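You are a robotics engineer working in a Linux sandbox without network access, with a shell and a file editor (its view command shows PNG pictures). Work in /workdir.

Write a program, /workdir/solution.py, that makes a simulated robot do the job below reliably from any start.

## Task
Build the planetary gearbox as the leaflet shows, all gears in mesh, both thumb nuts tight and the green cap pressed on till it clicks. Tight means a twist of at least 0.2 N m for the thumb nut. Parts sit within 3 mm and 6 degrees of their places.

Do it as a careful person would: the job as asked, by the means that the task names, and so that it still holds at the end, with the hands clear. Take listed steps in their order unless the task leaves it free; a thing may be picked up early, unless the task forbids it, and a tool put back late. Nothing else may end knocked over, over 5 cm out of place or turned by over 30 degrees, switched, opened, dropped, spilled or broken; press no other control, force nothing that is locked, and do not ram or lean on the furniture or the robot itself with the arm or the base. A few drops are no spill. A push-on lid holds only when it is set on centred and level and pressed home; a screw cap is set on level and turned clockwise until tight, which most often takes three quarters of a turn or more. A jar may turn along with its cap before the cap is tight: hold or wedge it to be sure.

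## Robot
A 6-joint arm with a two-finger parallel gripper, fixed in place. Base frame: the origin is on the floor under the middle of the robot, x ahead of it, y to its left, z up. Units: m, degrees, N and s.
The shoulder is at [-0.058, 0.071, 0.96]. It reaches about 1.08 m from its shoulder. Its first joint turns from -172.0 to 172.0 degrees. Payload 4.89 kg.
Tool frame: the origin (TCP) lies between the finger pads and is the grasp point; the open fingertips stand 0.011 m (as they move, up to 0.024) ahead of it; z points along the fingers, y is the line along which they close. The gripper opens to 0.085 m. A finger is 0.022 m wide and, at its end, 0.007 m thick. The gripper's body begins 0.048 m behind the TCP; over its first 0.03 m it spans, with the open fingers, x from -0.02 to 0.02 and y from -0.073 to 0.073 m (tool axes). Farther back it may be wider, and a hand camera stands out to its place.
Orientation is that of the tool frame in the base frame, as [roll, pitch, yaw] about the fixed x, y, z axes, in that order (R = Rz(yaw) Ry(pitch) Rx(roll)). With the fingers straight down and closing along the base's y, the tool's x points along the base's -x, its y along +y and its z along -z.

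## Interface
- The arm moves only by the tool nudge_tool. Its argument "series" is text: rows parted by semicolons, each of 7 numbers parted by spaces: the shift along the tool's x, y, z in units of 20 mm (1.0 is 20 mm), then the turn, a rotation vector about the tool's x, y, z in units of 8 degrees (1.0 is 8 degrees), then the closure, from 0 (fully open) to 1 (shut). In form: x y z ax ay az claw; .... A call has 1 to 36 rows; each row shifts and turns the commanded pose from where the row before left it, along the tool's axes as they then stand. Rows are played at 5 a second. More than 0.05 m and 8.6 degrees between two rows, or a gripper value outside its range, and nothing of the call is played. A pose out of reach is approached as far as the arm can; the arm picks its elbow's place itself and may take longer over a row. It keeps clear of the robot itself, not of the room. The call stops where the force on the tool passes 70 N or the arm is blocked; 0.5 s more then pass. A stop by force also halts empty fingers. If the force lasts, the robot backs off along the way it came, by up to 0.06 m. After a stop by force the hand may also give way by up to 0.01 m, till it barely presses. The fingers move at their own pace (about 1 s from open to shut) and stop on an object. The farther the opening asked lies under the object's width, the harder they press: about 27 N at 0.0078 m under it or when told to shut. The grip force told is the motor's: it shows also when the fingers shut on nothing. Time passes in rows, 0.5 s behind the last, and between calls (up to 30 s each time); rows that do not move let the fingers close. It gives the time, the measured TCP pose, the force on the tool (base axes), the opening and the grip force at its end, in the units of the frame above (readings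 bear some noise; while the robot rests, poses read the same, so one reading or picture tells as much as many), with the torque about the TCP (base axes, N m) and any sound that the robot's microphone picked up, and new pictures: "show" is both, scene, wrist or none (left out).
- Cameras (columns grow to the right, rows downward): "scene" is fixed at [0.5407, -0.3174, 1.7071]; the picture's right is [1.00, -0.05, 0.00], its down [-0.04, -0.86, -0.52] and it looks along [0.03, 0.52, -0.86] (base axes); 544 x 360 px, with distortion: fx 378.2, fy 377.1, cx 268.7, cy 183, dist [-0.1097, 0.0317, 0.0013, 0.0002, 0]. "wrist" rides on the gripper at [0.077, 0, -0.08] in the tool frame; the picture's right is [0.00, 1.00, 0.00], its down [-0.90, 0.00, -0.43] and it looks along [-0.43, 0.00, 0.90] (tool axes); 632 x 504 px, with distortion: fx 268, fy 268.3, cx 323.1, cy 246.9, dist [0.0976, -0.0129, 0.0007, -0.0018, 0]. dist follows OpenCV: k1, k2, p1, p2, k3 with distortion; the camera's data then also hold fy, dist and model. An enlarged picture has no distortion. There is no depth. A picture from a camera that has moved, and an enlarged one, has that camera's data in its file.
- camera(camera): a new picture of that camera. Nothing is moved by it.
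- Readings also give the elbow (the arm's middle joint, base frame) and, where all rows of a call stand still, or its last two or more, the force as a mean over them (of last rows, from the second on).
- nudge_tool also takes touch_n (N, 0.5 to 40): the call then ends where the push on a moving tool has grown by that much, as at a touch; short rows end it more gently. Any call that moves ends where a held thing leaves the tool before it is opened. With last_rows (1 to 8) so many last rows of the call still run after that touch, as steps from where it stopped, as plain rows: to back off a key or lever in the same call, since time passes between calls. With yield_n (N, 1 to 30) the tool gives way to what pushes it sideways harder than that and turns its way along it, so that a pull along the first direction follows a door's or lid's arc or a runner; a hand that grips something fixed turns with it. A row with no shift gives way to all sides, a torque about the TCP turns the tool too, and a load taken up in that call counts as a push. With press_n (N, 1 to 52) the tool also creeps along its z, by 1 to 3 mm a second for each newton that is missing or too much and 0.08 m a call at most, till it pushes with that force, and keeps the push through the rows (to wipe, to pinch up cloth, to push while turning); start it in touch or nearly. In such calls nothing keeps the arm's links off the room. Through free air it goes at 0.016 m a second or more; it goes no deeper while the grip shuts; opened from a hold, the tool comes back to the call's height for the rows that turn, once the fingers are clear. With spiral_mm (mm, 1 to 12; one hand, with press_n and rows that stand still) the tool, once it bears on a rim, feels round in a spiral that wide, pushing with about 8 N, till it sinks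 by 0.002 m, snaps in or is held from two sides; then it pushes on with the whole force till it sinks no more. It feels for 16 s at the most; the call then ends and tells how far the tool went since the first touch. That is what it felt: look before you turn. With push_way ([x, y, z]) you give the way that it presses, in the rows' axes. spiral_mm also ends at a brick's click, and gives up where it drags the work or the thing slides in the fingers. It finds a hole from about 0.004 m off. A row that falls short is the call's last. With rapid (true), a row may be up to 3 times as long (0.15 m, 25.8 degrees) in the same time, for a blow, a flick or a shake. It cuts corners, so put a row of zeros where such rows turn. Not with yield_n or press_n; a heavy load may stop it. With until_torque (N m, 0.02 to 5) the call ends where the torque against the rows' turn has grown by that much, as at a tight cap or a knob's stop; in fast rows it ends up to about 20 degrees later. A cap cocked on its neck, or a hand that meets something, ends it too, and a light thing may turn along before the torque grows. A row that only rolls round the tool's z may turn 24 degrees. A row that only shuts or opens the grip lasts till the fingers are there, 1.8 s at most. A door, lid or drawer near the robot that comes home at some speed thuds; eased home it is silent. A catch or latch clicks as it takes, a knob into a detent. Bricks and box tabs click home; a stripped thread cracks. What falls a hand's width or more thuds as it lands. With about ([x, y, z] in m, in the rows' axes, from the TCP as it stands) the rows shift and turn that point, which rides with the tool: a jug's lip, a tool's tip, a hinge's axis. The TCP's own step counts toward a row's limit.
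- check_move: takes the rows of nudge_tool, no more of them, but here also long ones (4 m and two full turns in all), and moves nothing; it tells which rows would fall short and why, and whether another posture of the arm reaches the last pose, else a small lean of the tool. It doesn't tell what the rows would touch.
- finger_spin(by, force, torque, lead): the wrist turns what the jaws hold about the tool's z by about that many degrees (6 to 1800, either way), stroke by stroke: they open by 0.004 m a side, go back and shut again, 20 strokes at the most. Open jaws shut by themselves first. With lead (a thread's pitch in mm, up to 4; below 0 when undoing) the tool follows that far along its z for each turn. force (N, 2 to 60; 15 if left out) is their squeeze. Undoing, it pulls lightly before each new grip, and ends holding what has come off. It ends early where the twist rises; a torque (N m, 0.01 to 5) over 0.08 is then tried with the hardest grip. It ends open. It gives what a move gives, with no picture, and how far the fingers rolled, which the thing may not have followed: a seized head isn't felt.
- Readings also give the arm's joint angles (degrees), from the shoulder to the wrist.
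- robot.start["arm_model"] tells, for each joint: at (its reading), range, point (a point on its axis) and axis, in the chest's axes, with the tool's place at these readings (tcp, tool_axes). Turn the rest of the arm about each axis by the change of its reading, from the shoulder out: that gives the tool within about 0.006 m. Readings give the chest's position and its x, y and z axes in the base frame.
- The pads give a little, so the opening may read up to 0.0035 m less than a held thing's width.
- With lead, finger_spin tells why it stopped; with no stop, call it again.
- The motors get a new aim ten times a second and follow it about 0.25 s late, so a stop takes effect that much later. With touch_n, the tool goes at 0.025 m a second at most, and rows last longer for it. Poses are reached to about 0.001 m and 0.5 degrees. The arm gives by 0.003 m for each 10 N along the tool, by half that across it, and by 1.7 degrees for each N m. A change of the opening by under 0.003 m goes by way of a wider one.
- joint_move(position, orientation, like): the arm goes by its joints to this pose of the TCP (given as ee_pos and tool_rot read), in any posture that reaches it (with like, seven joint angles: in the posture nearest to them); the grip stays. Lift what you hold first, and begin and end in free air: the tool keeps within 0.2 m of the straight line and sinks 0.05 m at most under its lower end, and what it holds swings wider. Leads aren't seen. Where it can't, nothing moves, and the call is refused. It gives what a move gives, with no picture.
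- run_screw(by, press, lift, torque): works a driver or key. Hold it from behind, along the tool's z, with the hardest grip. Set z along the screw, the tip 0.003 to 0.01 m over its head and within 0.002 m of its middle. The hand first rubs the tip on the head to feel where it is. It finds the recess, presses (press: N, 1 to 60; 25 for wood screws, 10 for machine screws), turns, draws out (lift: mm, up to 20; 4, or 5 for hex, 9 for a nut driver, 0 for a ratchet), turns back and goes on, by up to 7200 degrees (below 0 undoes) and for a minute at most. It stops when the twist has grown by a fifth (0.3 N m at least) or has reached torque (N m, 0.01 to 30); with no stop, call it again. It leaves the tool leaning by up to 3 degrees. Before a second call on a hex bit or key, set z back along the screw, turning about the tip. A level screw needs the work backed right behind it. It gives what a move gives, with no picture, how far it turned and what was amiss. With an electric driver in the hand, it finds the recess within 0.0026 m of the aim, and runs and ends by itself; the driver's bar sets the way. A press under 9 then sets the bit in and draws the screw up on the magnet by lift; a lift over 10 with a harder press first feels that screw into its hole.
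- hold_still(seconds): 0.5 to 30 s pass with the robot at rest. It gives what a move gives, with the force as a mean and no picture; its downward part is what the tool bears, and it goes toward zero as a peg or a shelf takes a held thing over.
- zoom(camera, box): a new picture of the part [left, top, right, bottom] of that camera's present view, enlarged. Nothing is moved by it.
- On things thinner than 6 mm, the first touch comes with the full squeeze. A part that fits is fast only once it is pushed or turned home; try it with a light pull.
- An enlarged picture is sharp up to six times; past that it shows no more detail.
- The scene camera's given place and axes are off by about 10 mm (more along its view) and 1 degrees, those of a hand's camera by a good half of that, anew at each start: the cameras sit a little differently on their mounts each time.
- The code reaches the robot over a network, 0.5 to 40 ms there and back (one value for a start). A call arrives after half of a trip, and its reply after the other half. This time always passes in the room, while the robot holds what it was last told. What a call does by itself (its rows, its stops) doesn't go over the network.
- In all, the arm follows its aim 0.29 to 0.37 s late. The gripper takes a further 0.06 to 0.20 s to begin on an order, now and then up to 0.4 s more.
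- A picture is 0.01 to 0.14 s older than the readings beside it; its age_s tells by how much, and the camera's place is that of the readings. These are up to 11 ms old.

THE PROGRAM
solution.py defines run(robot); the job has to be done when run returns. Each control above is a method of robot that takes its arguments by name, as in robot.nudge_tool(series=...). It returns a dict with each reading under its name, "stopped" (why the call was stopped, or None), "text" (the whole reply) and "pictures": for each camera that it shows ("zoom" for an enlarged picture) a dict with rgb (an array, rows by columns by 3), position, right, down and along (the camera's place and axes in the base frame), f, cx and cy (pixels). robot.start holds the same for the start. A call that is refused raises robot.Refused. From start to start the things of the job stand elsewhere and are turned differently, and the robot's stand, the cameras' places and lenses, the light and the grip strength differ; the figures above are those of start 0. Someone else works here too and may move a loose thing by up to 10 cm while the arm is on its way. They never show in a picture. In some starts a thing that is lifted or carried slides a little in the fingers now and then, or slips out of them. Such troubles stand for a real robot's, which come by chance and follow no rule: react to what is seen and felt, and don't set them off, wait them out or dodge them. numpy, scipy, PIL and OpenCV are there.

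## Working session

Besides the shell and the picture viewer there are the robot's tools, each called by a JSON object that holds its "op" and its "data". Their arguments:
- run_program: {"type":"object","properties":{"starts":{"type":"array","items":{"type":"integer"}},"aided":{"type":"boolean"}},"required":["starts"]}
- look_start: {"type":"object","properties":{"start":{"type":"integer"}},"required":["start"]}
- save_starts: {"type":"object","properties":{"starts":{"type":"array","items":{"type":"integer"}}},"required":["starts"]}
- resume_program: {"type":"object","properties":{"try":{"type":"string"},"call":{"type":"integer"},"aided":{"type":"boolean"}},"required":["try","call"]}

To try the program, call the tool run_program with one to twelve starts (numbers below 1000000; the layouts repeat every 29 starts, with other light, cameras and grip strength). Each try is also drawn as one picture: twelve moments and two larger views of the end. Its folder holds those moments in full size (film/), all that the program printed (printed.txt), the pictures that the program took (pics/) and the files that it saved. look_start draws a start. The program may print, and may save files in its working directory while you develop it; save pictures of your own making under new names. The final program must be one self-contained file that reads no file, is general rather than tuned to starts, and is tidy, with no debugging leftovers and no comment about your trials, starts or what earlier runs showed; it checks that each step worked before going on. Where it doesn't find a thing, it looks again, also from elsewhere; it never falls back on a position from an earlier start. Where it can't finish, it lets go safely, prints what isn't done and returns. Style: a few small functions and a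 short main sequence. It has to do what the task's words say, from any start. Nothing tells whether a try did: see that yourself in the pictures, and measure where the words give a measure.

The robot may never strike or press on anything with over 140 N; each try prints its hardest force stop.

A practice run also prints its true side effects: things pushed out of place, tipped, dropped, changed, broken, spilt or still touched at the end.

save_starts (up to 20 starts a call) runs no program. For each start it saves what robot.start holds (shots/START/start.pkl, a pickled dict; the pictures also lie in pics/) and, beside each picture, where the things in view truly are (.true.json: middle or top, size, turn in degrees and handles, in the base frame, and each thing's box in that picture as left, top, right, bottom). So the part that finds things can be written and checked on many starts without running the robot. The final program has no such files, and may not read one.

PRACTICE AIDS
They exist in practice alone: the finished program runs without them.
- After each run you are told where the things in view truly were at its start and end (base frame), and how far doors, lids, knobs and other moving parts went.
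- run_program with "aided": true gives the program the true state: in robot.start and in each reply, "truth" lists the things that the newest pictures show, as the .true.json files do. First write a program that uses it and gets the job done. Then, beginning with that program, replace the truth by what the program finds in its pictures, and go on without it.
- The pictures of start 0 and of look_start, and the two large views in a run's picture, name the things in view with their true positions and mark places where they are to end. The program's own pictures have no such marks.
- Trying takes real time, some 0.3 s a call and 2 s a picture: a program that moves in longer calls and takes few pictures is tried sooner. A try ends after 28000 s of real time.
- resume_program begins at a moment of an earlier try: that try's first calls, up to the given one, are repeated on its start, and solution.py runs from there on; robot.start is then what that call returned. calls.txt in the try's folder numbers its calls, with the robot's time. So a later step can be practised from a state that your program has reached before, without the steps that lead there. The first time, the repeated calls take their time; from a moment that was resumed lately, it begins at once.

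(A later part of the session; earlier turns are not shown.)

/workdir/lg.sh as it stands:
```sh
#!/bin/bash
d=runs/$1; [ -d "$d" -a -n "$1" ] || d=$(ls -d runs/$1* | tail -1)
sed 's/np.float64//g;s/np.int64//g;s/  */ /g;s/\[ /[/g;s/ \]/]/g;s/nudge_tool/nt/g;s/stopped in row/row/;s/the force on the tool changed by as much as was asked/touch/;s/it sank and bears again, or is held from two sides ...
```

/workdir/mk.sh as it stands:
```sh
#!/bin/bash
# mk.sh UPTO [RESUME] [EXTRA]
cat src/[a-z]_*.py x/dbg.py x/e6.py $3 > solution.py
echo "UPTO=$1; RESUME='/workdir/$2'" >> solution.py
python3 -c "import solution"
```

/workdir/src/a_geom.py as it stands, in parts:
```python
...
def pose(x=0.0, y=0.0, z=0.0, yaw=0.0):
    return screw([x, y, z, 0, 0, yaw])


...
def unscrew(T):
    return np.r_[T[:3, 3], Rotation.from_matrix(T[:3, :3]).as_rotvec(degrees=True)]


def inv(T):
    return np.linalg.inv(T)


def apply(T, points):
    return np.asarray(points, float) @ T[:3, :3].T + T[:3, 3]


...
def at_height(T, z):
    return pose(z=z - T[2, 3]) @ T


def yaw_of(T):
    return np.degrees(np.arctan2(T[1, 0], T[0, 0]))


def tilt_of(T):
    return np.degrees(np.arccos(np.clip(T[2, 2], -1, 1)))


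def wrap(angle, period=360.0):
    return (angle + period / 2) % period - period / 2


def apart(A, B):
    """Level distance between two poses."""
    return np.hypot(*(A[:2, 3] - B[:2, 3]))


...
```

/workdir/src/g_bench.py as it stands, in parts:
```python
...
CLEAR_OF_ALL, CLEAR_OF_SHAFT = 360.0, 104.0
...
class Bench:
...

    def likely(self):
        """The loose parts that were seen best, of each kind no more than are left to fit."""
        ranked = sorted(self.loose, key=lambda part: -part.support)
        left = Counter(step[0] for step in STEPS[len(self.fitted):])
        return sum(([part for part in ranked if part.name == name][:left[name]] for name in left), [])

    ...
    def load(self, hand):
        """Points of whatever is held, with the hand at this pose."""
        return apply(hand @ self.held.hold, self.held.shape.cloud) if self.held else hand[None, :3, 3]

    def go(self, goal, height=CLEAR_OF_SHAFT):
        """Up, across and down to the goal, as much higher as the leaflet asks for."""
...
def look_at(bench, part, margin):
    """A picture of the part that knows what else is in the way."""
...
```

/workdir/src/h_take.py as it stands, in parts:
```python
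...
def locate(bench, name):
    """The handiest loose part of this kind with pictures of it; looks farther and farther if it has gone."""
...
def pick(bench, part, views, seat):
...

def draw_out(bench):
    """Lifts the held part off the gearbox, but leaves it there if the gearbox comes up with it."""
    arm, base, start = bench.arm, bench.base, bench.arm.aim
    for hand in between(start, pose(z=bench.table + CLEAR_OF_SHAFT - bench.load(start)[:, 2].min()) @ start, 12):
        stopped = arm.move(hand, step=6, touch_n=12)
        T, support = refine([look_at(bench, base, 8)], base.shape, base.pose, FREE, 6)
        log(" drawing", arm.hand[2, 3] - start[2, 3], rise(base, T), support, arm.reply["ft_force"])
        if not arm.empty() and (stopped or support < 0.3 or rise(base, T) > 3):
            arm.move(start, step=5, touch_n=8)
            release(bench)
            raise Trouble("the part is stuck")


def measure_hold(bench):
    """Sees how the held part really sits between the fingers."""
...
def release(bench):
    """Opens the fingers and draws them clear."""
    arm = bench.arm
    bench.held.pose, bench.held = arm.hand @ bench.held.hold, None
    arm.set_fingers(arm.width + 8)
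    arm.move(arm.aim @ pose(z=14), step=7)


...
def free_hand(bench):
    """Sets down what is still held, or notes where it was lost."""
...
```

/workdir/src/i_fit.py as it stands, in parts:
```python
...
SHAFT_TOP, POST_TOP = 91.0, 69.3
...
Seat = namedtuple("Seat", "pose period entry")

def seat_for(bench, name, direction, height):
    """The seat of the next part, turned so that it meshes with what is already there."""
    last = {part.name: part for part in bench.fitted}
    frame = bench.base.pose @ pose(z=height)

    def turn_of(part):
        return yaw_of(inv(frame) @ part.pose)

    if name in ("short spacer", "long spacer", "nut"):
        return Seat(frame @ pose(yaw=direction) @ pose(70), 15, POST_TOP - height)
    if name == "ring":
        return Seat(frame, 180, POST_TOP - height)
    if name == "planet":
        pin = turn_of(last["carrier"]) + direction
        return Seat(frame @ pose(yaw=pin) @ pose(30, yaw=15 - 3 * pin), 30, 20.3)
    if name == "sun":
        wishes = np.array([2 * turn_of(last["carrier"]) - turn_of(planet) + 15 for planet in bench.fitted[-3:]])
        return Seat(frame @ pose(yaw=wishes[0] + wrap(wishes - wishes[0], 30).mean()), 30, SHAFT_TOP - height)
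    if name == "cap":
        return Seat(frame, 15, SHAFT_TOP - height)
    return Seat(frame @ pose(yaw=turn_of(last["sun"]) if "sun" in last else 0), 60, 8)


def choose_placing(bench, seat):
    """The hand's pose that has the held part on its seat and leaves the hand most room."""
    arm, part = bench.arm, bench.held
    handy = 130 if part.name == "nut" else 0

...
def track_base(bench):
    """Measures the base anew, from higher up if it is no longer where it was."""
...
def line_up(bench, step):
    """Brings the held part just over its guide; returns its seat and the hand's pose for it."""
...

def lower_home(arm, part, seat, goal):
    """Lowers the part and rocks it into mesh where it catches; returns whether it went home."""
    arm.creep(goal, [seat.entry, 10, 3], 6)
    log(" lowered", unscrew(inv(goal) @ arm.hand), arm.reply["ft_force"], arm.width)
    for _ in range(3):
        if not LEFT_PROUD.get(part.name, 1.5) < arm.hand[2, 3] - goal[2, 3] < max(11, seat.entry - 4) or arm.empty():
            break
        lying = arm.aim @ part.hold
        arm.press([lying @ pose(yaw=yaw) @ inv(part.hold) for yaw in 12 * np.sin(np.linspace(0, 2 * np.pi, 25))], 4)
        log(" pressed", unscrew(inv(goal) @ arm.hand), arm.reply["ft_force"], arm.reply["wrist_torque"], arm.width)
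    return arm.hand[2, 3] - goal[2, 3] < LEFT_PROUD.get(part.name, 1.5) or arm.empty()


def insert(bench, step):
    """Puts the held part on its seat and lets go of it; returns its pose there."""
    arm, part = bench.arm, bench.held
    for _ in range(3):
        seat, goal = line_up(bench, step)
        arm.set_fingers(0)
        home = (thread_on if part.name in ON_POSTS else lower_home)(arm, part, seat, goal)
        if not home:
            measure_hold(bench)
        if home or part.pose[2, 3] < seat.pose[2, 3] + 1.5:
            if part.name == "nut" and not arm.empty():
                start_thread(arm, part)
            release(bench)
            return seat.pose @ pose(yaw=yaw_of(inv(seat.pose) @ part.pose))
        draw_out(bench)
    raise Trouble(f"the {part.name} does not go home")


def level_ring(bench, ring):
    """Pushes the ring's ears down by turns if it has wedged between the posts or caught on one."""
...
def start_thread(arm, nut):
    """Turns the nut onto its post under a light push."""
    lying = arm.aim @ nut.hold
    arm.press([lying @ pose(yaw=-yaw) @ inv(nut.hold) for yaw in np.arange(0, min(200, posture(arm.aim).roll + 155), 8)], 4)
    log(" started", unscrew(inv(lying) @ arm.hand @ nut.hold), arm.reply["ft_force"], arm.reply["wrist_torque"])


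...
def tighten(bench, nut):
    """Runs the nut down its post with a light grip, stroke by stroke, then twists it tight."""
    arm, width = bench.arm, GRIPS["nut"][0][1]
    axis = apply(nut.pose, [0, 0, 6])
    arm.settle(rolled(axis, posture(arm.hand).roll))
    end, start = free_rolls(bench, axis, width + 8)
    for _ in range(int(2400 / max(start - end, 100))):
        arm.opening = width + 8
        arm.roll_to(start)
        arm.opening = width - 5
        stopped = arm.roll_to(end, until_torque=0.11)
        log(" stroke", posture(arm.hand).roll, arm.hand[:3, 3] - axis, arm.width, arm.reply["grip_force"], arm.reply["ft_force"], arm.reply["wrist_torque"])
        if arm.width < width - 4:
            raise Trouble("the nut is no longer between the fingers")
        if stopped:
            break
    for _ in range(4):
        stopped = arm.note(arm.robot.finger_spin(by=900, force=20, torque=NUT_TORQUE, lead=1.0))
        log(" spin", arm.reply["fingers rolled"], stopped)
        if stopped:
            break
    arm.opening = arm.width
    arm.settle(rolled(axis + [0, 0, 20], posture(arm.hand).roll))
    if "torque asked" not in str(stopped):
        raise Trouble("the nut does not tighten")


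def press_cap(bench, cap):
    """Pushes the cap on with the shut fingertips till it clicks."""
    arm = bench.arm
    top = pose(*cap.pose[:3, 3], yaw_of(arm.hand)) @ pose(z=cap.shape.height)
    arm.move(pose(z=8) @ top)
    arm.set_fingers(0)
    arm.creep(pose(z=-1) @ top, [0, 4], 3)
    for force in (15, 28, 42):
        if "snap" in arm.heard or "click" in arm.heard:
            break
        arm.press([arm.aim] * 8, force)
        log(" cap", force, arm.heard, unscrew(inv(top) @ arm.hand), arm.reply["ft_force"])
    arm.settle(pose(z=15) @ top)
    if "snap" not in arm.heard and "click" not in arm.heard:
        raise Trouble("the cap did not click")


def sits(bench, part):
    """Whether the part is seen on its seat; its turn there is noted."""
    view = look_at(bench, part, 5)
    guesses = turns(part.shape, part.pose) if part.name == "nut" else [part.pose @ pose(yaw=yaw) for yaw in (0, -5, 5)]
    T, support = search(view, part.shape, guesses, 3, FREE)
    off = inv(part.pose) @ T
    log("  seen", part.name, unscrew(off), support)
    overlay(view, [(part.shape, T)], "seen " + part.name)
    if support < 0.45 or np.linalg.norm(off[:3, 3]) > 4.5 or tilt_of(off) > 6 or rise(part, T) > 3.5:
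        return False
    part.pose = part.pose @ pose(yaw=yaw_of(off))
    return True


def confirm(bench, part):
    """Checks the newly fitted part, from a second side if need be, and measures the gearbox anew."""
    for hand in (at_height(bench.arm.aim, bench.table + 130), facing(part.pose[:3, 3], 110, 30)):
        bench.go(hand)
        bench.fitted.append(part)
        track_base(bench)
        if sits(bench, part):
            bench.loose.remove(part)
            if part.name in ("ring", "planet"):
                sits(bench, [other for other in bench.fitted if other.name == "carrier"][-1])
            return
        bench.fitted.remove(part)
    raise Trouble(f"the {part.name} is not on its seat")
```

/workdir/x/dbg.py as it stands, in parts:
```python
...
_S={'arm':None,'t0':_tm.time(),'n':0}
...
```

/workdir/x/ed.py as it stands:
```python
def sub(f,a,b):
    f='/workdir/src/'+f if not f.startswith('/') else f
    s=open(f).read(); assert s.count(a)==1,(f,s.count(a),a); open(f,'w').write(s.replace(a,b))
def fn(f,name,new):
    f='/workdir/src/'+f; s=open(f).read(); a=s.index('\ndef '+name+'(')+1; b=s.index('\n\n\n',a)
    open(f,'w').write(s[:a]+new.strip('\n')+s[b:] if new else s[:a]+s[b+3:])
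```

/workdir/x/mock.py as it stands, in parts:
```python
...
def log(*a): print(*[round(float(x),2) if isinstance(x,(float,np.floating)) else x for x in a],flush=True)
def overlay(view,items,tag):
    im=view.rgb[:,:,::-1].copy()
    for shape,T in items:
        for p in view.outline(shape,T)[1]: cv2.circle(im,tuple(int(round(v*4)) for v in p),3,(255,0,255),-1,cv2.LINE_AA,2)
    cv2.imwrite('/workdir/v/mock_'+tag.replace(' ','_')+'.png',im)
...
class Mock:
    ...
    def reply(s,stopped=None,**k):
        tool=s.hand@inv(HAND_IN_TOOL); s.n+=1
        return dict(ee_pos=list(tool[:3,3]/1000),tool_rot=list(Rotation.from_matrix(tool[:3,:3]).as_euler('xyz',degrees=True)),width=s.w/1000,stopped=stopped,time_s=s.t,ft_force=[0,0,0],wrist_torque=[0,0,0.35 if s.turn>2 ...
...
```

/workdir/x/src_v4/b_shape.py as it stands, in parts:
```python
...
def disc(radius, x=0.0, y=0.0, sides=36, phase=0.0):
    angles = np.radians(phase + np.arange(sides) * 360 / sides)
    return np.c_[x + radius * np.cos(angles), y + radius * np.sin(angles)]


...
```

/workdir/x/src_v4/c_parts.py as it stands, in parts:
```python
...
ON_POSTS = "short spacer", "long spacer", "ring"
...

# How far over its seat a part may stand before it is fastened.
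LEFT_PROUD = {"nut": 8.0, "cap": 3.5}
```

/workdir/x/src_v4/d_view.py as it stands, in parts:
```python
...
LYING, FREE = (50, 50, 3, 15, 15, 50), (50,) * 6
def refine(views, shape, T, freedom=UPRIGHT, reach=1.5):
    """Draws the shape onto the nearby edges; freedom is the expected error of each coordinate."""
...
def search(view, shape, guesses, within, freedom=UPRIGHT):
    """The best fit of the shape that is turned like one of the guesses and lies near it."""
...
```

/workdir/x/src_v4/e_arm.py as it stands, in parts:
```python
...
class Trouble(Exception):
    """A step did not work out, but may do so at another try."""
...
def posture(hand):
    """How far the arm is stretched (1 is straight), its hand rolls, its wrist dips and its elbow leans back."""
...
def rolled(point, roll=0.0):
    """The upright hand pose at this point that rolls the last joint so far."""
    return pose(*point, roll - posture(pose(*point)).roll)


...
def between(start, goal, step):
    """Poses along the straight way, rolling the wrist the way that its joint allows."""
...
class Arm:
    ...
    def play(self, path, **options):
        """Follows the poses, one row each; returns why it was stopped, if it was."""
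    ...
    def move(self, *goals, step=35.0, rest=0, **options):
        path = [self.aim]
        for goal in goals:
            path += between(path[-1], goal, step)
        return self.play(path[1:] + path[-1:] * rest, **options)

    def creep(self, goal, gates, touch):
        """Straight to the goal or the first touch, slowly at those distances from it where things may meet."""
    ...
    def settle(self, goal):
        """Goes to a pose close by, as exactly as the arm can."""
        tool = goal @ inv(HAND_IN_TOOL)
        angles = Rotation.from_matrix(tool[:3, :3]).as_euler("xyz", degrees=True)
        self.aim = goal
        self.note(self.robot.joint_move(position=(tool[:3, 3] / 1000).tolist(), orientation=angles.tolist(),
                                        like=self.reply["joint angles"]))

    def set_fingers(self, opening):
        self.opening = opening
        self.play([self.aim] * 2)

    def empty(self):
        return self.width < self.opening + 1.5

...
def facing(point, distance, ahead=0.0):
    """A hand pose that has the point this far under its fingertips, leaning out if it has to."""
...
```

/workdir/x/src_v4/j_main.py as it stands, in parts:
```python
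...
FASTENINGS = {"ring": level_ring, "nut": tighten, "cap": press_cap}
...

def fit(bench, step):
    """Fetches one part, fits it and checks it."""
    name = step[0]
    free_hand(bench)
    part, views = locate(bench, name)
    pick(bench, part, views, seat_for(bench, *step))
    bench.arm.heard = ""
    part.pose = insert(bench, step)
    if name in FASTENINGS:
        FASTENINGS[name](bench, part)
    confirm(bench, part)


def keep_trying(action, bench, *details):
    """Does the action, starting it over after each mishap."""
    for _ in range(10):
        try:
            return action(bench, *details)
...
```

```bash
cd /workdir && cat > /tmp/e.py <<'EOF'
exec(open('/workdir/x/ed.py').read())
sub('g_bench.py','''    def likely(self):''','''    def last(self, name):
        """The part of this kind that was fitted last, or else the base."""
        return [self.base, *(part for part in self.fitted if part.name == name)][-1]

    def likely(self):''')
fn('g_bench.py','rise','''
def rise(shape, expected, seen):
    """How much higher than expected the shape is seen, where that is most."""
    return (apply(seen, shape.corners) - apply(expected, shape.corners))[:, 2].max()
''')
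fn('h_take.py','draw_out','''
def draw_out(bench):
    """Lifts the held part off the gearbox, but leaves it there if more comes up with it."""
    arm, start = bench.arm, bench.arm.aim
    below = bench.last("ring") if bench.held.name in ("planet", "sun") else bench.base
    for hand in between(start, pose(z=bench.table + CLEAR_OF_SHAFT - bench.load(start)[:, 2].min()) @ start, 12):
        stopped = arm.move(hand, step=6, touch_n=12)
        T, support = refine([look_at(bench, below, 8)], below.shape, below.pose, FREE, 6)
        log(" drawing", arm.hand[2, 3] - start[2, 3], rise(below.shape, below.pose, T), support, arm.reply["ft_force"])
        if not arm.empty() and (stopped or support < 0.3 or rise(below.shape, below.pose, T) > 4):
            arm.move(start, step=5, touch_n=8)
            release(bench)
            raise Trouble("the part is stuck")
''')
sub('c_parts.py','''# How far over its seat a part may stand before it is fastened.
LEFT_PROUD = {"nut": 8.0, "cap": 3.5}''','''# How far over its seat a part may be let go: gears sink into mesh, nuts and the cap are fastened afterwards.
LEFT_PROUD = {"planet": 11.5, "sun": 11.5, "nut": 8.0, "cap": 3.5, "carrier": 1.5, "crank": 1.5}''')
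fn('i_fit.py','seat_for','''
def seat_for(bench, name, direction, height):
    """The seat of the next part, turned so that it meshes with what is already there."""
    frame = bench.base.pose @ pose(z=height)

    def turn_of(part):
        return yaw_of(inv(frame) @ part.pose)

    if name in ("short spacer", "long spacer", "nut"):
        return Seat(frame @ pose(yaw=direction) @ pose(70), 15, POST_TOP - height)
    if name == "ring":
        return Seat(frame, 180, POST_TOP - height)
    if name == "planet":
        pin = turn_of(bench.last("carrier")) + direction
        return Seat(frame @ pose(yaw=pin) @ pose(30, yaw=15 - 3 * pin), 30, 20.3)
    if name == "sun":
        wishes = 2 * turn_of(bench.last("carrier")) + 15 - np.array([turn_of(planet) for planet in bench.fitted[-3:]])
        return Seat(frame @ pose(yaw=wishes[0] + wrap(wishes - wishes[0], 30).mean()), 30, SHAFT_TOP - height)
    if name == "cap":
        return Seat(frame, 15, SHAFT_TOP - height)
    return Seat(frame @ pose(yaw=turn_of(bench.last("sun"))), 60, 8)


def on_seat(seat, part):
    """The part's pose on the seat if it keeps its turn."""
    return seat.pose @ pose(yaw=yaw_of(inv(seat.pose) @ part.pose))
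''')
fn('i_fit.py','lower_home','''
def lower_home(arm, part, seat, goal):
    """Lowers the part, following its guide and turning it where it catches; returns whether it went home."""
    for turn in (0, 0, 6, -12, 0):
        arm.creep(goal, [seat.entry, 10, 3], 6)
        log(" lowered", unscrew(inv(goal) @ arm.hand), arm.reply["ft_force"], arm.width)
        left = arm.hand[2, 3] - goal[2, 3]
        if left < LEFT_PROUD[part.name] or arm.empty():
            return True
        arm.play([arm.aim] * 3)
        give = np.clip(0.2 * np.array(arm.reply["ft_force"][:2]), -1, 1)
        goal = pose(*(arm.hand - goal)[:2, 3] + give) @ goal
        if left < 11:
            goal = goal @ part.hold @ pose(yaw=turn) @ inv(part.hold)
        arm.move(pose(z=left + 1) @ goal)
    return False
''')
fn('i_fit.py','insert','''
def insert(bench, step):
    """Puts the held part on its seat and lets go of it."""
    arm, part = bench.arm, bench.held
    for _ in range(2):
        seat, goal = line_up(bench, step)
        arm.set_fingers(0)
        home = (thread_on if part.name in ON_POSTS else lower_home)(arm, part, seat, goal)
        if not home:
            measure_hold(bench)
        if home or part.pose[2, 3] < seat.pose[2, 3] + 2.5:
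            if part.name == "nut" and not arm.empty():
                start_thread(arm, part)
            return release(bench)
        draw_out(bench)
    raise Trouble(f"the {part.name} does not go home")
''')
sub('i_fit.py','''    arm.settle(rolled(axis, posture(arm.hand).roll))
    end, start''','''    hand = rolled(axis, posture(arm.hand).roll)
    arm.opening = width + 8
    bench.go(pose(z=15) @ hand)
    arm.settle(hand)
    end, start''')
sub('i_fit.py','''    arm.move(pose(z=8) @ top)
    arm.set_fingers(0)
''','''    arm.opening = 0
    bench.go(pose(z=12) @ top)
    arm.settle(arm.aim)
''') if 0 else None
sub('i_fit.py','''    arm.move(pose(z=8) @ top)
''','''    bench.go(pose(z=10) @ top)
''')
fn('i_fit.py','sits','''
def sits(bench, part):
    """Whether the part is seen on its seat; its turn there is noted."""
    view = look_at(bench, part, 5)
    T, support = search(view, part.shape, [part.pose @ pose(yaw=yaw) for yaw in range(-25, 26, 5)], 3, FREE)
    off = inv(part.pose) @ T
    log("  seen", part.name, unscrew(off), support)
    overlay(view, [(part.shape, T)], "seen " + part.name)
    if support < 0.45 or np.linalg.norm(off[:3, 3]) > 4.5 or tilt_of(off) > 6 or rise(part.shape, part.pose, T) > 3.5:
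        return False
    part.pose = part.pose @ pose(yaw=yaw_of(off))
    return True
''')
s=open('/workdir/src/i_fit.py').read()
a=s.index('def confirm(')
s=s[:a]+'''def confirm(bench, part):
    """Checks the newly fitted part, from a second side if need be."""
    for hand in (at_height(bench.arm.aim, bench.table + 130), facing(part.pose[:3, 3], 110, 30)):
        bench.go(hand)
        bench.fitted.append(part)
        try:
            track_base(bench)
        finally:
            bench.fitted.remove(part)
        if sits(bench, part):
            bench.loose.remove(part)
            return bench.fitted.append(part)
    raise Trouble(f"the {part.name} is not on its seat")


def take_stock(bench, name):
    """Measures the gearbox anew: the base, the top ring and the turn of all that the next part meshes with."""
    bench.go(facing(bench.base.pose[:3, 3], 135, 30))
    track_base(bench)
    ring, carrier, sun = map(bench.last, ("ring", "carrier", "sun"))
    if ring.name == "ring" and not sits(bench, ring):
        level_ring(bench, ring)
    if name in ("carrier", "crank") and sun.name == "sun":
        sits(bench, sun)
    if name in ("planet", "sun"):
        before = carrier.pose
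        sits(bench, carrier)
        for planet in bench.fitted[bench.fitted.index(ring) + 1:]:
            planet.pose = carrier.pose @ inv(before) @ planet.pose @ pose(yaw=3 * yaw_of(inv(carrier.pose) @ before))
            if name == "sun":
                sits(bench, planet)


'''
open('/workdir/src/i_fit.py','w').write(s)
fn('j_main.py','fit','''
def fit(bench, step):
    """Fetches one part, fits it unless an earlier try left it on its seat, and checks it."""
    name = step[0]
    free_hand(bench)
    take_stock(bench, name)
    part, views = locate(bench, name)
    seat = seat_for(bench, *step)
    if apart(part.pose, seat.pose) > 3 or abs(rise(part.shape, on_seat(seat, part), part.pose)) > 2:
        pick(bench, part, views, seat)
        bench.arm.heard = ""
        insert(bench, step)
    part.pose = on_seat(seat_for(bench, *step), part)
    if name in FASTENINGS:
        FASTENINGS[name](bench, part)
    confirm(bench, part)
''')
EOF
python3 /tmp/e.py; grep -n "rise(" src/*.py; cat x/mock.py | head -80
```

```text
src/b_shape.py:32:        self._rasterise(prisms, holes)
src/b_shape.py:48:    def _rasterise(self, prisms, holes):
src/g_bench.py:136:def rise(shape, expected, seen):
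src/h_take.py:165:        log(" drawing", arm.hand[2, 3] - start[2, 3], rise(below.shape, below.pose, T), support, arm.reply["ft_force"])
src/h_take.py:166:        if not arm.empty() and (stopped or support < 0.3 or rise(below.shape, below.pose, T) > 4):
src/i_fit.py:228:    if support < 0.45 or np.linalg.norm(off[:3, 3]) > 4.5 or tilt_of(off) > 6 or rise(part.shape, part.pose, T) > 3.5:
src/j_main.py:18:    if apart(part.pose, seat.pose) > 3 or abs(rise(part.shape, on_seat(seat, part), part.pose)) > 2:
import glob,pickle,sys,time,os
for f in sorted(glob.glob('/workdir/src/[a-z]_*.py')):
    exec(compile(open(f).read().replace("self.period = period\n","self.period = period; self.prisms=prisms; self.holes=holes\n"),f,'exec'))
np.set_printoptions(precision=2,suppress=True,linewidth=200); cv2.setNumThreads(1)
def log(*a): print(*[round(float(x),2) if isinstance(x,(float,np.floating)) else x for x in a],flush=True)
def overlay(view,items,tag):
    im=view.rgb[:,:,::-1].copy()
    for shape,T in items:
        for p in view.outline(shape,T)[1]: cv2.circle(im,tuple(int(round(v*4)) for v in p),3,(255,0,255),-1,cv2.LINE_AA,2)
    cv2.imwrite('/workdir/v/mock_'+tag.replace(' ','_')+'.png',im)
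COL={'base':(150,148,140),'carrier':(40,100,180),'short spacer':(225,222,215),'long spacer':(60,60,62),'ring':(125,125,125),'planet':(220,110,30),'sun':(210,175,30),'nut':(190,145,45),'crank':(200,45,35),'cap':(40,150,70)}
st=pickle.load(open('/workdir/runs/010_start5/state1.pkl','rb'))
class Mock:
    class Refused(Exception): pass
    def __init__(s,things):
        s.things=things; s.hand=st['aim'].copy(); s.w=85.; s.held=None; s.t=0; s.mount=st['mount']; s.turn=0; s.hook=lambda s:None; s.n=0
        s.start=s.reply(); s.start['pictures']={'wrist':st['lens']}
    def reply(s,stopped=None,**k):
        tool=s.hand@inv(HAND_IN_TOOL); s.n+=1
        return dict(ee_pos=list(tool[:3,3]/1000),tool_rot=list(Rotation.from_matrix(tool[:3,:3]).as_euler('xyz',degrees=True)),width=s.w/1000,stopped=stopped,time_s=s.t,ft_force=[0,0,0],wrist_torque=[0,0,0.35 if s.turn>2000 else 0],grip_force=0,text='',**{'joint angles':[0]*7,'mean force':[0,0,0],'fingers rolled':100},**k)
    def rest(s,p):
        if apart(p.pose,s.things[0].pose)<75 and p.pose[2,3]>750: return
        t=tilt_of(p.pose); tilt,side=min([(0,0)]+RESTS[p.name],key=lambda r:abs(r[0]-t)-(20 if r[0]==0 else 0))
        ax=unit(np.cross([0,0,1],p.pose[:3,2])); T=nudged(p.pose,[0,0,0,*ax*(tilt-t)]); p.pose=pose(z=740-apply(T,p.shape.corners)[:,2].min())@T
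        print('   mock: rest',p.name,round(t),'->',tilt)
    def nudge_tool(s,series,**k):
        rows=np.array([[float(v) for v in r.split()] for r in series.split(';')]); assert len(rows)<=36
        for r in rows:
            roll=not r[:5].any()
            assert np.linalg.norm(r[:3])*20<=50 and np.linalg.norm(r[3:6])*8<=(24 if roll else 8.6) and 0<=r[6]<=1,r
        for r in rows:
            s.hand=s.hand@inv(HAND_IN_TOOL)@screw(np.r_[r[:3]*20,r[3:6]*8])@HAND_IN_TOOL; s.t+=0.2; o=85*(1-r[6])
            if posture(s.hand).stretch>1 or abs(posture(s.hand).roll)>175: print('   mock: OUT OF REACH',posture(s.hand))
            if lowest_point(s.hand,s.w)<738.5: print('   mock: TABLE',lowest_point(s.hand,s.w))
            if s.held and o>s.w: p=s.held; s.held=None; s.rest(p)
            if not s.held:
                w0=s.w; s.w=o
                for p in s.things[1:] if o<w0 else []:
                    q=apply(inv(s.hand)@p.pose,np.vstack([p.shape.edges[:,0],p.shape.cloud])); q=q[(abs(q[:,0])<11)&(abs(q[:,1])<w0/2)&(q[:,2]>0)&(q[:,2]<35)]
                    if len(q) and np.ptp(q[:,1])>o: s.held=p; s.w=np.ptp(q[:,1]); p.hold=inv(s.hand)@p.pose
            if s.held:
                s.held.pose=s.hand@s.held.hold
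                if s.held.name=='nut' and 'until_torque' in k:
                    s.turn+=r[5]*8
                    if s.turn>2000: return s.reply('the torque grew')
                elif s.held.pose[2,3]<760: s.turn=0
            why=s.hook(s)
            if why: return s.reply(why)
        if 'spiral_mm' in k and s.held:
            n=s.held.name; z={'short spacer':12,'long spacer':34}.get(n,52 if sum(p.name=='ring' and p.pose[2,3]>755 for p in s.things)>1 else 23)
            s.hand=pose(z=740+z-s.held.pose[2,3])@s.hand; s.held.pose=s.hand@s.held.hold; return s.reply('sank')
        return s.reply(**({'heard':'snap'} if k.get('press_n',0)>10 else {}))
    def joint_move(s,position,orientation,like):
        T=pose(*1000*np.array(position)); T[:3,:3]=Rotation.from_euler('xyz',orientation,degrees=True).as_matrix(); s.hand=T@HAND_IN_TOOL
        if s.held: s.held.pose=s.hand@s.held.hold
        return s.reply()
    def finger_spin(s,**k): s.held=None; s.w=38; s.turn=0; return s.reply('the twist at the wrist rose to the torque asked for')
    def zoom(s,camera,box):
        L=st['lens']; k=632/(box[2]-box[0]); c=(np.array([box[0]+box[2],box[1]+box[3]])/2-[L['cx'],L['cy']])/L['f']; d=1+L['dist'][0]*(c**2).sum()*0.9; c=c/d
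        pic=dict(f=L['f']*k*d,rgb=np.zeros((504,632,3),np.uint8)); pic['cx'],pic['cy']=np.array([316,252])-c*pic['f']
        cam=s.hand@s.mount; im=np.full((504,632,3),(105,135,150),np.uint8); polys=[]
        for p in s.things:
            M=inv(cam)@p.pose; eye=inv(M)[:3,3]; mine=[]
            if M[2,3]<20: continue
            for o,lo,hi in sorted(p.shape.prisms,key=lambda q:-abs(eye[2]-(q[2] if eye[2]>q[1] else q[1]))-1e-3*np.linalg.norm(eye[:2]-q[0].mean(0))):
                for a,b in zip(o,np.roll(o,-1,0)):
                    n=unit(np.array([b[1]-a[1],a[0]-b[0],0]))
                    if n[:2]@(eye[:2]-a)>0: mine.append(([[*a,lo],[*b,lo],[*b,hi],[*a,hi]],0.62+0.15*(p.pose[:3,:3]@n)@[0.7,0.3,1]))
                if eye[2]>hi: mine.append((np.c_[o,np.full(len(o),hi)],0.85+0.15*hi/p.shape.height))
                if eye[2]<lo: mine.append((np.c_[o,np.full(len(o),lo)],0.3 if lo<0 else 1-0.3*lo/p.shape.height))
            for h in p.shape.holes:
                cell=p.shape._cell(h[0]+0.5*unit(h[0]-h.mean(0)))
                if eye[2]>p.shape.high[cell] or eye[2]<0: mine.append((np.c_[h,np.full(len(h),p.shape.high[cell] if eye[2]>0 else 0)],-1 if np.ptp(h)>60 else 0.3))
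            polys.append((p.middle()[2]-(100 if p.name=='base' else 0)-(10 if p.name=='carrier' else 0),p,M,mine))
        for _,p,M,mine in sorted(polys,key=lambda q:q[0]):
            old=im.copy()
            for pts,sh in mine:
                q=apply(M,pts); px=np.rint((q[:,:2]/np.maximum(q[:,2:],5)*pic['f']+[pic['cx'],pic['cy']])*16).clip(-1e6,1e6).astype(np.int32)
                if sh<0: m=cv2.fillPoly(np.zeros((504,632),np.uint8),[px],1,shift=4)>0; im[m]=old[m]
                else: cv2.fillPoly(im,[px],[float(v*sh) for v in COL[p.name]],cv2.LINE_8,4)
```

```bash
cd /workdir && cat > /tmp/e.py <<'EOF'
exec(open('/workdir/x/ed.py').read())
fn('i_fit.py','confirm','''
def confirm(bench, part):
    """Checks the newly fitted part, from a second side if need be."""
    for hand in (at_height(bench.arm.aim, bench.table + 130), facing(part.pose[:3, 3], 110, 30)):
        bench.go(hand)
        if sits(bench, part):
            bench.loose.remove(part)
            bench.fitted.append(part)
            return
    raise Trouble(f"the {part.name} is not on its seat")
''')
sub('i_fit.py','(0, 0, 6, -12, 0)','(0, 5, -10, 5, 0)')
EOF
python3 /tmp/e.py
cat > x/x9.py <<'EOF'
_plain_line_up=line_up
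def prepare(bench,k):
    _S['rng']=np.random.default_rng(int(abs(bench.base.pose[0,3])*1000)); _S['seen']=set()
    return k
def line_up(bench,step):
    k=len(bench.fitted); a=bench.arm; rng=_S['rng']; p=bench.held
    seat,goal=_plain_line_up(bench,step)
    if k not in _S['seen'] and p.name in ('planet','sun','carrier','crank'):
        _S['seen'].add(k)
        yaw=rng.uniform(3,15 if p.name in('planet','sun') else 7)*rng.choice([-1,1]); d=disc(rng.uniform(0,1.3),phase=rng.uniform(0,360))[0]
        goal=pose(*d)@goal@p.hold@pose(yaw=yaw)@inv(p.hold); a.settle(pose(z=seat.entry+2.5)@goal)
        log('######## OFFSET',p.name,yaw,d)
    return seat,goal
EOF
./mk.sh 20 none x/x9.py
```

```text
(no output)
```

{"op": "run_program", "data": {"starts": [7,25,28,10], "aided": true}}

```text
start 7: the program ran to its end; ended at 1450 s after 823 calls; force stops 0; side effects: none; picture: runs/031_start7/film.png
truly, at the start (base frame, m): gearbox base middle [0.655, 0.365, 0.785], turned -137.0 degrees; planet carrier middle [0.447, 0.695, 0.758], turned -45.0 degrees; short spacer middle [0.559, 0.416, 0.745], turned 110.0 degrees; short spacer middle [0.487, 0.281, 0.745], turned -69.0 degrees; ring gear middle [0.549, 0.597, 0.749], turned -45.0 degrees; planet gear middle [0.521, 0.373, 0.75], turned -153.0 degrees; planet gear middle [0.5, 0.48, 0.754], turned -57.0 degrees; planet gear middle [0.343, 0.404, 0.75], turned 53.0 degrees; sun gear middle [0.292, 0.561, 0.758], turned 142.0 degrees; planet carrier middle [1.082, 0.098, 0.754], turned -133.0 degrees; long spacer middle [0.79, 0.101, 0.753], turned -58.0 degrees; long spacer middle [0.642, 0.201, 0.753], turned -149.0 degrees; ring gear middle [0.843, 0.276, 0.749], turned -48.0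 degrees; planet gear middle [0.915, -0.057, 0.75], turned -172.0 degrees; planet gear middle [0.683, 0.122, 0.754], turned -148.0 degrees; planet gear middle [0.833, 0.124, 0.754], turned 144.0 degrees
truly, at the end (base frame, m): gearbox base middle [0.655, 0.365, 0.785], turned -137.0 degrees; planet carrier middle [0.662, 0.368, 0.769], turned -70.0 degrees; short spacer middle [0.706, 0.413, 0.757], turned 134.0 degrees; ring gear middle [0.655, 0.366, 0.797], turned -137.0 degrees; planet gear middle [0.632, 0.385, 0.773], turned 164.0 degrees; planet gear middle [0.649, 0.336, 0.773], turned -14.0 degrees; planet gear middle [0.643, 0.338, 0.802], turned 38.0 degrees; sun gear middle [0.655, 0.365, 0.777], turned 98.0 degrees; planet carrier middle [0.65, 0.371, 0.798], turned 37.0 degrees; long spacer middle [0.603, 0.318, 0.783], turned -29.0 degrees; long spacer middle [0.706, 0.413, 0.783], turned -88.0 degrees; ring gear middle [0.655, 0.366, 0.768], turned -137.0 degrees; planet gear middle [0.684, 0.369, 0.802], turned -111.0 degrees; planet gear middle [0.637, 0.389, 0.802], turned 159.0 degrees; sun gear middle [0.655, 0.365, 0.806], turned 170.0 degrees; hand crank middle [0.653, 0.362, 0.828], turned -131.0 degrees
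Trying again: the planet is not on its seat
Trying again: the sun is not on its seat
Trying again: the carrier has to be taken hold of anew
Trying again: the planet is not on its seat
Trying again: the planet is not on its seat
Trying again: the sun is not on its seat
done

start 25: the program ran to its end; ended at 1260 s after 711 calls; force stops 0; side effects: none; picture: runs/031_start25/film.png
truly, at the start (base frame, m): gearbox base middle [0.621, 0.423, 0.785], turned -45.0 degrees; planet carrier middle [0.409, 0.729, 0.758], turned 98.0 degrees; short spacer middle [0.387, 0.423, 0.749], turned 162.0 degrees; short spacer middle [0.395, 0.827, 0.745], turned -27.0 degrees; ring gear middle [0.503, 0.619, 0.749], turned -45.0 degrees; planet gear middle [0.278, 0.627, 0.754], turned 143.0 degrees; planet gear middle [0.344, 0.54, 0.754], turned 47.0 degrees; planet gear middle [0.498, 0.795, 0.75], turned -135.0 degrees; sun gear middle [0.452, 0.518, 0.758], turned -123.0 degrees; planet carrier middle [0.886, 0.066, 0.754], turned 112.0 degrees; long spacer middle [0.995, 0.292, 0.749], turned 126.0 degrees; long spacer middle [0.588, 0.254, 0.749], turned -146.0 degrees; ring gear middle [0.817, 0.305, 0.749], turned -45.0 degrees; planet gear middle [0.741, 0.485, 0.75], turned 62.0 degrees; planet gear middle [0.697, 0.129, 0.754], turned 17.0 degrees; planet gear middle [0.484, 0.299, 0.75], turned 118.0 degrees
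truly, at the end (base frame, m): gearbox base middle [0.621, 0.423, 0.785], turned -45.0 degrees; planet carrier middle [0.614, 0.426, 0.769], turned 70.0 degrees; ring gear middle [0.621, 0.423, 0.768], turned -45.0 degrees; planet gear middle [0.596, 0.44, 0.802], turned 132.0 degrees; planet gear middle [0.643, 0.443, 0.773], turned 39.0 degrees; planet gear middle [0.648, 0.436, 0.802], turned -169.0 degrees; sun gear middle [0.621, 0.423, 0.777], turned -123.0 degrees; planet carrier middle [0.62, 0.415, 0.798], turned 176.0 degrees; long spacer middle [0.671, 0.374, 0.783], turned 159.0 degrees; long spacer middle [0.571, 0.472, 0.783], turned -101.0 degrees; ring gear middle [0.621, 0.423, 0.797], turned -45.0 degrees; planet gear middle [0.592, 0.433, 0.773], turned 10.0 degrees; planet gear middle [0.618, 0.393, 0.802], turned 39.0 degrees; planet gear middle [0.626, 0.394, 0.773], turned -170.0 degrees; sun gear middle [0.621, 0.423, 0.806], turned 53.0 degrees; hand crank middle [0.619, 0.42, 0.828], turned -128.0 degrees
Trying again: the short spacer is no longer where it was
Trying again: the sun is not on its seat
Trying again: the long spacer has to be taken hold of anew
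Trying again: the planet is not on its seat
Trying again: the planet is not on its seat
done

start 28: the program ran to its end; ended at 1127 s after 667 calls; force stops 0; side effects: none; picture: runs/031_start28/film.png
truly, at the start (base frame, m): gearbox base middle [0.586, 0.3, 0.785], turned 48.0 degrees; planet carrier middle [0.412, 0.589, 0.758], turned -45.0 degrees; short spacer middle [0.67, 0.421, 0.745], turned 102.0 degrees; short spacer middle [0.386, 0.409, 0.749], turned -114.0 degrees; ring gear middle [0.503, 0.477, 0.749], turned -45.0 degrees; planet gear middle [0.313, 0.286, 0.75], turned -95.0 degrees; planet gear middle [0.549, 0.644, 0.75], turned 172.0 degrees; planet gear middle [0.383, 0.686, 0.75], turned -170.0 degrees; sun gear middle [0.469, 0.642, 0.754], turned -50.0 degrees; planet carrier middle [0.857, -0.013, 0.758], turned -43.0 degrees; long spacer middle [0.895, -0.139, 0.749], turned -130.0 degrees; long spacer middle [0.87, 0.06, 0.753], turned 131.0 degrees; ring gear middle [0.817, 0.164, 0.749], turned -45.0 degrees; planet gear middle [0.625, -0.029, 0.75], turned 134.0 degrees; planet gear middle [0.436, 0.206, 0.75], turned 143.0 degrees; planet gear middle [0.738, -0.01, 0.754], turned -168.0 degrees
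truly, at the end (base frame, m): gearbox base middle [0.586, 0.3, 0.785], turned 48.0 degrees; planet carrier middle [0.593, 0.303, 0.769], turned -66.0 degrees; short spacer middle [0.632, 0.353, 0.757], turned 127.0 degrees; ring gear middle [0.586, 0.3, 0.768], turned 48.0 degrees; planet gear middle [0.583, 0.27, 0.773], turned -69.0 degrees; planet gear middle [0.58, 0.271, 0.802], turned -175.0 degrees; planet gear middle [0.615, 0.309, 0.802], turned 157.0 degrees; sun gear middle [0.586, 0.3, 0.806], turned -77.0 degrees; planet carrier middle [0.593, 0.302, 0.798], turned -72.0 degrees; long spacer middle [0.539, 0.248, 0.783], turned -105.0 degrees; long spacer middle [0.632, 0.353, 0.783], turned 154.0 degrees; ring gear middle [0.586, 0.3, 0.797], turned 48.0 degrees; planet gear middle [0.613, 0.312, 0.773], turned 170.0 degrees; planet gear middle [0.562, 0.317, 0.773], turned 112.0 degrees; planet gear middle [0.564, 0.32, 0.802], turned -173.0 degrees; sun gear middle [0.586, 0.3, 0.777], turned -136.0 degrees
Trying again: the planet is not on its seat
Trying again: the sun is not on its seat
done

start 10: the program ran to its end; ended at 1216 s after 669 calls; force stops 0; side effects: none; picture: runs/031_start10/film.png
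truly, at the start (base frame, m): gearbox base middle [0.624, 0.212, 0.785], turned -45.0 degrees; planet carrier middle [0.421, 0.516, 0.758], turned -45.0 degrees; short spacer middle [0.527, 0.033, 0.745], turned 61.0 degrees; short spacer middle [0.594, 0.099, 0.745], turned -145.0 degrees; ring gear middle [0.511, 0.403, 0.749], turned -45.0 degrees; planet gear middle [0.514, 0.136, 0.75], turned -64.0 degrees; planet gear middle [0.491, 0.561, 0.75], turned 166.0 degrees; planet gear middle [0.669, 0.313, 0.75], turned 60.0 degrees; sun gear middle [0.264, 0.264, 0.754], turned -116.0 degrees; planet carrier middle [0.984, -0.056, 0.754], turned 123.0 degrees; long spacer middle [0.67, -0.128, 0.749], turned -46.0 degrees; long spacer middle [0.572, -0.059, 0.749], turned -76.0 degrees; ring gear middle [0.817, 0.093, 0.749], turned -45.0 degrees; planet gear middle [0.752, -0.147, 0.754], turned -52.0 degrees; planet gear middle [0.83, -0.132, 0.754], turned -65.0 degrees; planet gear middle [0.783, 0.003, 0.754], turned 49.0 degrees
truly, at the end (base frame, m): gearbox base middle [0.624, 0.212, 0.785], turned -45.0 degrees; planet carrier middle [0.632, 0.21, 0.769], turned -107.0 degrees; ring gear middle [0.624, 0.212, 0.768], turned 135.0 degrees; planet gear middle [0.602, 0.192, 0.773], turned -27.0 degrees; planet gear middle [0.61, 0.186, 0.802], turned 145.0 degrees; planet gear middle [0.618, 0.241, 0.773], turned 122.0 degrees; sun gear middle [0.624, 0.212, 0.777], turned -144.0 degrees; planet carrier middle [0.632, 0.213, 0.798], turned -88.0 degrees; long spacer middle [0.674, 0.163, 0.783], turned -96.0 degrees; long spacer middle [0.575, 0.262, 0.783], turned -109.0 degrees; ring gear middle [0.624, 0.212, 0.797], turned -45.0 degrees;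 planet gear middle [0.654, 0.213, 0.802], turned -5.0 degrees; planet gear middle [0.608, 0.238, 0.802], turned -64.0 degrees; planet gear middle [0.653, 0.204, 0.773], turned 63.0 degrees; sun gear middle [0.624, 0.212, 0.806], turned -159.0 degrees; hand crank middle [0.621, 0.215, 0.828], turned 140.0 degrees
Trying again: the sun is not on its seat
Trying again: stopped in row 8: the held thing left the tool; the commanded pose is now the measured one
Trying again: the sun is not on its seat
Trying again: the cap has to be taken hold of anew
done
```

```bash
cd /workdir; cat > x/offs.py <<'EOF'
import glob,re,sys
num=lambda s:[float(x) for x in re.findall(r'-?\d+\.?\d*',s)]
rows=[]
for f in sorted(glob.glob(f'/workdir/runs/{sys.argv[1]}*/log.txt')):
    cur=None
    for l in open(f):
        if not l.startswith('['): continue
        b=l.split(']',1)[1].strip()
        if 'OFFSET' in b: n=b.split()[2]; v=num(b); cur=[n,abs(v[0]),f.split('/')[-2][9:],round((v[1]**2+v[2]**2)**.5,1)]; rows.append(cur)
        elif b.startswith('==='): cur=None
        elif cur:
            v=num(b)
            if b.startswith('lowered'): cur.append(f'L{v[2]:.1f}')
            if b.startswith('pressed'): cur.append(f'P{v[2]:.1f}')
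            if b.startswith('seen '+cur[0]): cur.append(f'S{v[2]:.1f}/{v[5]:.0f}/{v[6]}')
            if b.startswith('second'): cur.append(f'z{v[-1]:.1f}')
            if b.startswith('TROUBLE'): cur.append('T')
            if b.startswith('drawing'): cur.append(f'd{v[1]:.1f}/{v[2]}')
for r in sorted(rows,key=lambda r:r[:2]): print(*r)
EOF
python3 x/offs.py 031;  ./lg.sh 031_start10 | grep -B7 -A8 "LOST" | cut -c1-200
```

```text
carrier 3.03 28 0.5 L0.3 S-0.1/-0/0.77
carrier 4.86 10 0.3 L-0.2 S-0.3/0/0.77
carrier 5.02 25 0.6 L1.0 S-0.3/-0/0.77
carrier 5.44 10 0.1 L-0.2 S-0.3/0/0.77
carrier 5.87 7 0.9 L-0.2 S-0.3/-0/0.79
carrier 6.11 7 1.3 L7.1 L5.5 L5.6 L5.1 L5.3 d0.8/0.79 d0.7/0.79 d0.9/0.81 d0.7/0.81 d0.6/0.84 L0.2 S-0.3/-0/0.79
carrier 6.61 25 1.3 L0.8 S-0.6/-0/0.78
carrier 6.64 28 1.2 L6.2 L-0.3 S0.2/-0/0.79
crank 4.71 7 0.6 L7.5 L7.2 L7.7 L7.4 L6.8 d1.3/0.76 d1.0/0.89 L0.9 S-0.2/-1/0.78
crank 4.75 10 1.1 L7.3 L0.4 S-0.8/-0/0.76
crank 6.1 25 0.3 L5.6 L1.8 L1.6 L0.9 S-0.3/-1/0.75
crank 6.86 28 1.3 L7.7 L7.7 L7.4 L7.2 L6.8 d0.3/0.78 d-0.0/0.78 L0.3 S0.1/-0/0.75
planet 3.33 25 1.3 L0.2 S-1.2/29/0.83
planet 3.69 28 0.9 L17.0 L1.3 S-0.6/0/0.85
planet 3.73 28 1.0 L-0.0 S-0.6/-30/0.88
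planet 4.01 10 0.3 L0.2 S-0.5/-1/0.87
planet 4.01 25 0.5 L-0.4 S-1.1/-28/0.85
planet 4.3 10 0.1 L0.2 S-1.0/0/0.86
planet 4.89 10 1.2 L0.8 S-0.7/-1/0.86
planet 5.4 10 1.0 L0.2 S-0.9/0/0.84
planet 7.02 25 1.1 L3.8 S-1.0/-28/0.84
planet 7.64 7 0.3 L7.8 S6.0/-6/0.88 S6.1/-6/0.86 T z58.3 d0.2/0.78 d0.7/0.74 d0.2/0.8 d0.6/0.79 L-0.2 S-0.4/-30/0.85
planet 8.36 28 0.8 L0.5 S-0.6/-26/0.87
planet 8.56 28 1.3 L17.5 L6.0 S-0.7/3/0.85
planet 9.83 7 0.1 L6.2 S-0.9/-9/0.84
planet 10.02 25 0.1 L7.2 S5.6/-5/0.85 S5.7/25/0.84 T z59.6 d0.7/0.46 d1.1/0.47 d1.0/0.46 d1.3/0.46 L0.1 S-0.8/-1/0.83
planet 10.5 25 1.0 L4.4 S-0.9/3/0.84
planet 10.79 28 0.2 L9.3 S9.2/5/0.87 S9.1/5/0.9 T z32.4 d0.7/0.77 d0.9/0.76 d0.4/0.76 d0.9/0.77 d0.5/0.75 d0.7/0.75 d0.8/0.74 L0.1 S-0.7/-2/0.85
planet 11.51 10 0.9 L0.5 S-0.7/24/0.87
planet 11.73 10 0.3 L4.6 S-1.1/-26/0.85
planet 12.09 25 0.9 L9.6 S8.6/-1/0.85 S8.7/-1/0.86 T z61.8 d0.1/0.82 d0.0/0.78 d0.1/0.75 d1.3/0.45 L0.8 S-0.7/2/0.85
planet 13.0 28 1.0 L8.1 S-0.6/-20/0.89
planet 13.1 7 0.6 L6.2 S-0.6/-27/0.84
planet 13.86 7 0.7 L2.6 S-0.6/-1/0.84
planet 13.95 7 0.4 L6.1 S8.0/0/0.86 S8.0/0/0.87 T z32.2 d3.4/0.67 d1.9/0.69 d0.4/0.77 d0.8/0.78 d0.5/0.81 d0.5/0.83 d0.4/0.84 L-0.1 S-0.9/1/0.84
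planet 14.22 7 0.6 L8.0 S9.0/-28/0.85 S8.6/2/0.83 T z61.9 d0.2/0.81 d0.6/0.79 d0.6/0.79 d0.3/0.8 L0.5 S-0.6/0/0.86
sun 3.24 28 1.1 L1.3 S-0.4/0/0.86
sun 5.08 25 0.3 L0.5 S-0.6/1/0.83
sun 9.46 7 0.4 L10.1 S9.9/-0/0.86 S10.1/-0/0.84 T z62.9 d0.6/0.75 d0.8/0.76 d0.5/0.76 d1.1/0.75 L0.7 S-0.4/0/0.85
sun 10.58 7 0.1 L9.9 S10.2/-0/0.81 S10.2/-0/0.8 T z34.5 d0.6/0.74 d0.6/0.74 d0.6/0.76 d0.6/0.77 d0.8/0.75 d1.0/0.77 L-0.6 S-1.0/-0/0.78
sun 10.61 25 0.1 L9.7 S9.8/-1/0.83 S9.6/-1/0.85 T z33.8 d1.0/0.68 d1.0/0.69 d0.7/0.73 d1.2/0.73 d1.2/0.7 d1.0/0.75 L0.8 S-1.1/0/0.83
sun 12.7 10 0.5 L10.1 S10.3/0/0.85 S10.2/-0/0.84 T z34.5 d2.2/0.75 d0.4/0.81 d0.8/0.8 d0.8/0.79 d1.0/0.78 d0.8/0.81 L0.1 S-0.6/0/0.81
sun 14.49 10 0.8 L10.3 S3.0/-0/0.4 S10.4/0/0.85 T z63.5 d0.7/0.76 d0.5/0.73 d2.3/0.7 d1.6/0.73 L0.5 S-0.7/-0/0.85
sun 14.58 28 0.8 L10.4 S10.6/-0/0.88 S10.4/-0/0.87 T z62.9 d0.6/0.75 d0.7/0.76 d2.2/0.69 d1.5/0.76 L0.4 S-0.3/0/0.86
[591.5 c345] seen ring [-0.06 0.09 0.16 -0.2 0.17 -0.01] 0.78
[595.0 c347] examine ring [815.88 92.67 747.49] 0:0.85/164
[595.0 c347] grips 23 [27. 25. 34. 65. 39. 31. 48. 31. 64. 43. 35. 40. 70. 46.]
[602.1 c349] second look [-0.01 -0.11 -0.2 0. 0. -0.03] 0.77 grip [70. 0. 1.5 0. 0. 180.] tilt 0.0 z 4.17
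[607.3 c352] gripped 19.8 17.8 [-0.5, 0.1, -0.6] err [0. -0.12 0.24 0.1 -0. -0.14]
[607.3 c353] ! nt row 8: the held thing left the tool None [-0.3, 0.5, 1.7]
[609.4 c353] TROUBLE row 8: the held thing left the tool; the commanded pose is now the measured one
[609.4 c353] LOST ring [726.96 149.94 843.34]
[614.1 c355] base [-0.44 0.04 0. 0. 0. -0.01] 0.79
[614.1 c356] seen ring [-0.04 0.13 0.25 -0.18 0.13 0.01] 0.79
[617.0 c358] examine ring [726.98 149.94 747.49] 0:0.12/-114
[621.5 c361] patch ring [809.36 101.34 744.08] 0.0 0.81
[621.5 c362] patch ring [649.72 189.98 742.61] 0.0 0.19
[621.5 c363] patch ring [639.94 47.7 742.84] 0.0 0.09
[621.5 c364] patch ring [580.81 326.25 742.41] 0.0 0.17
[621.5 c364] known ring 0.81[809 101 744]
```

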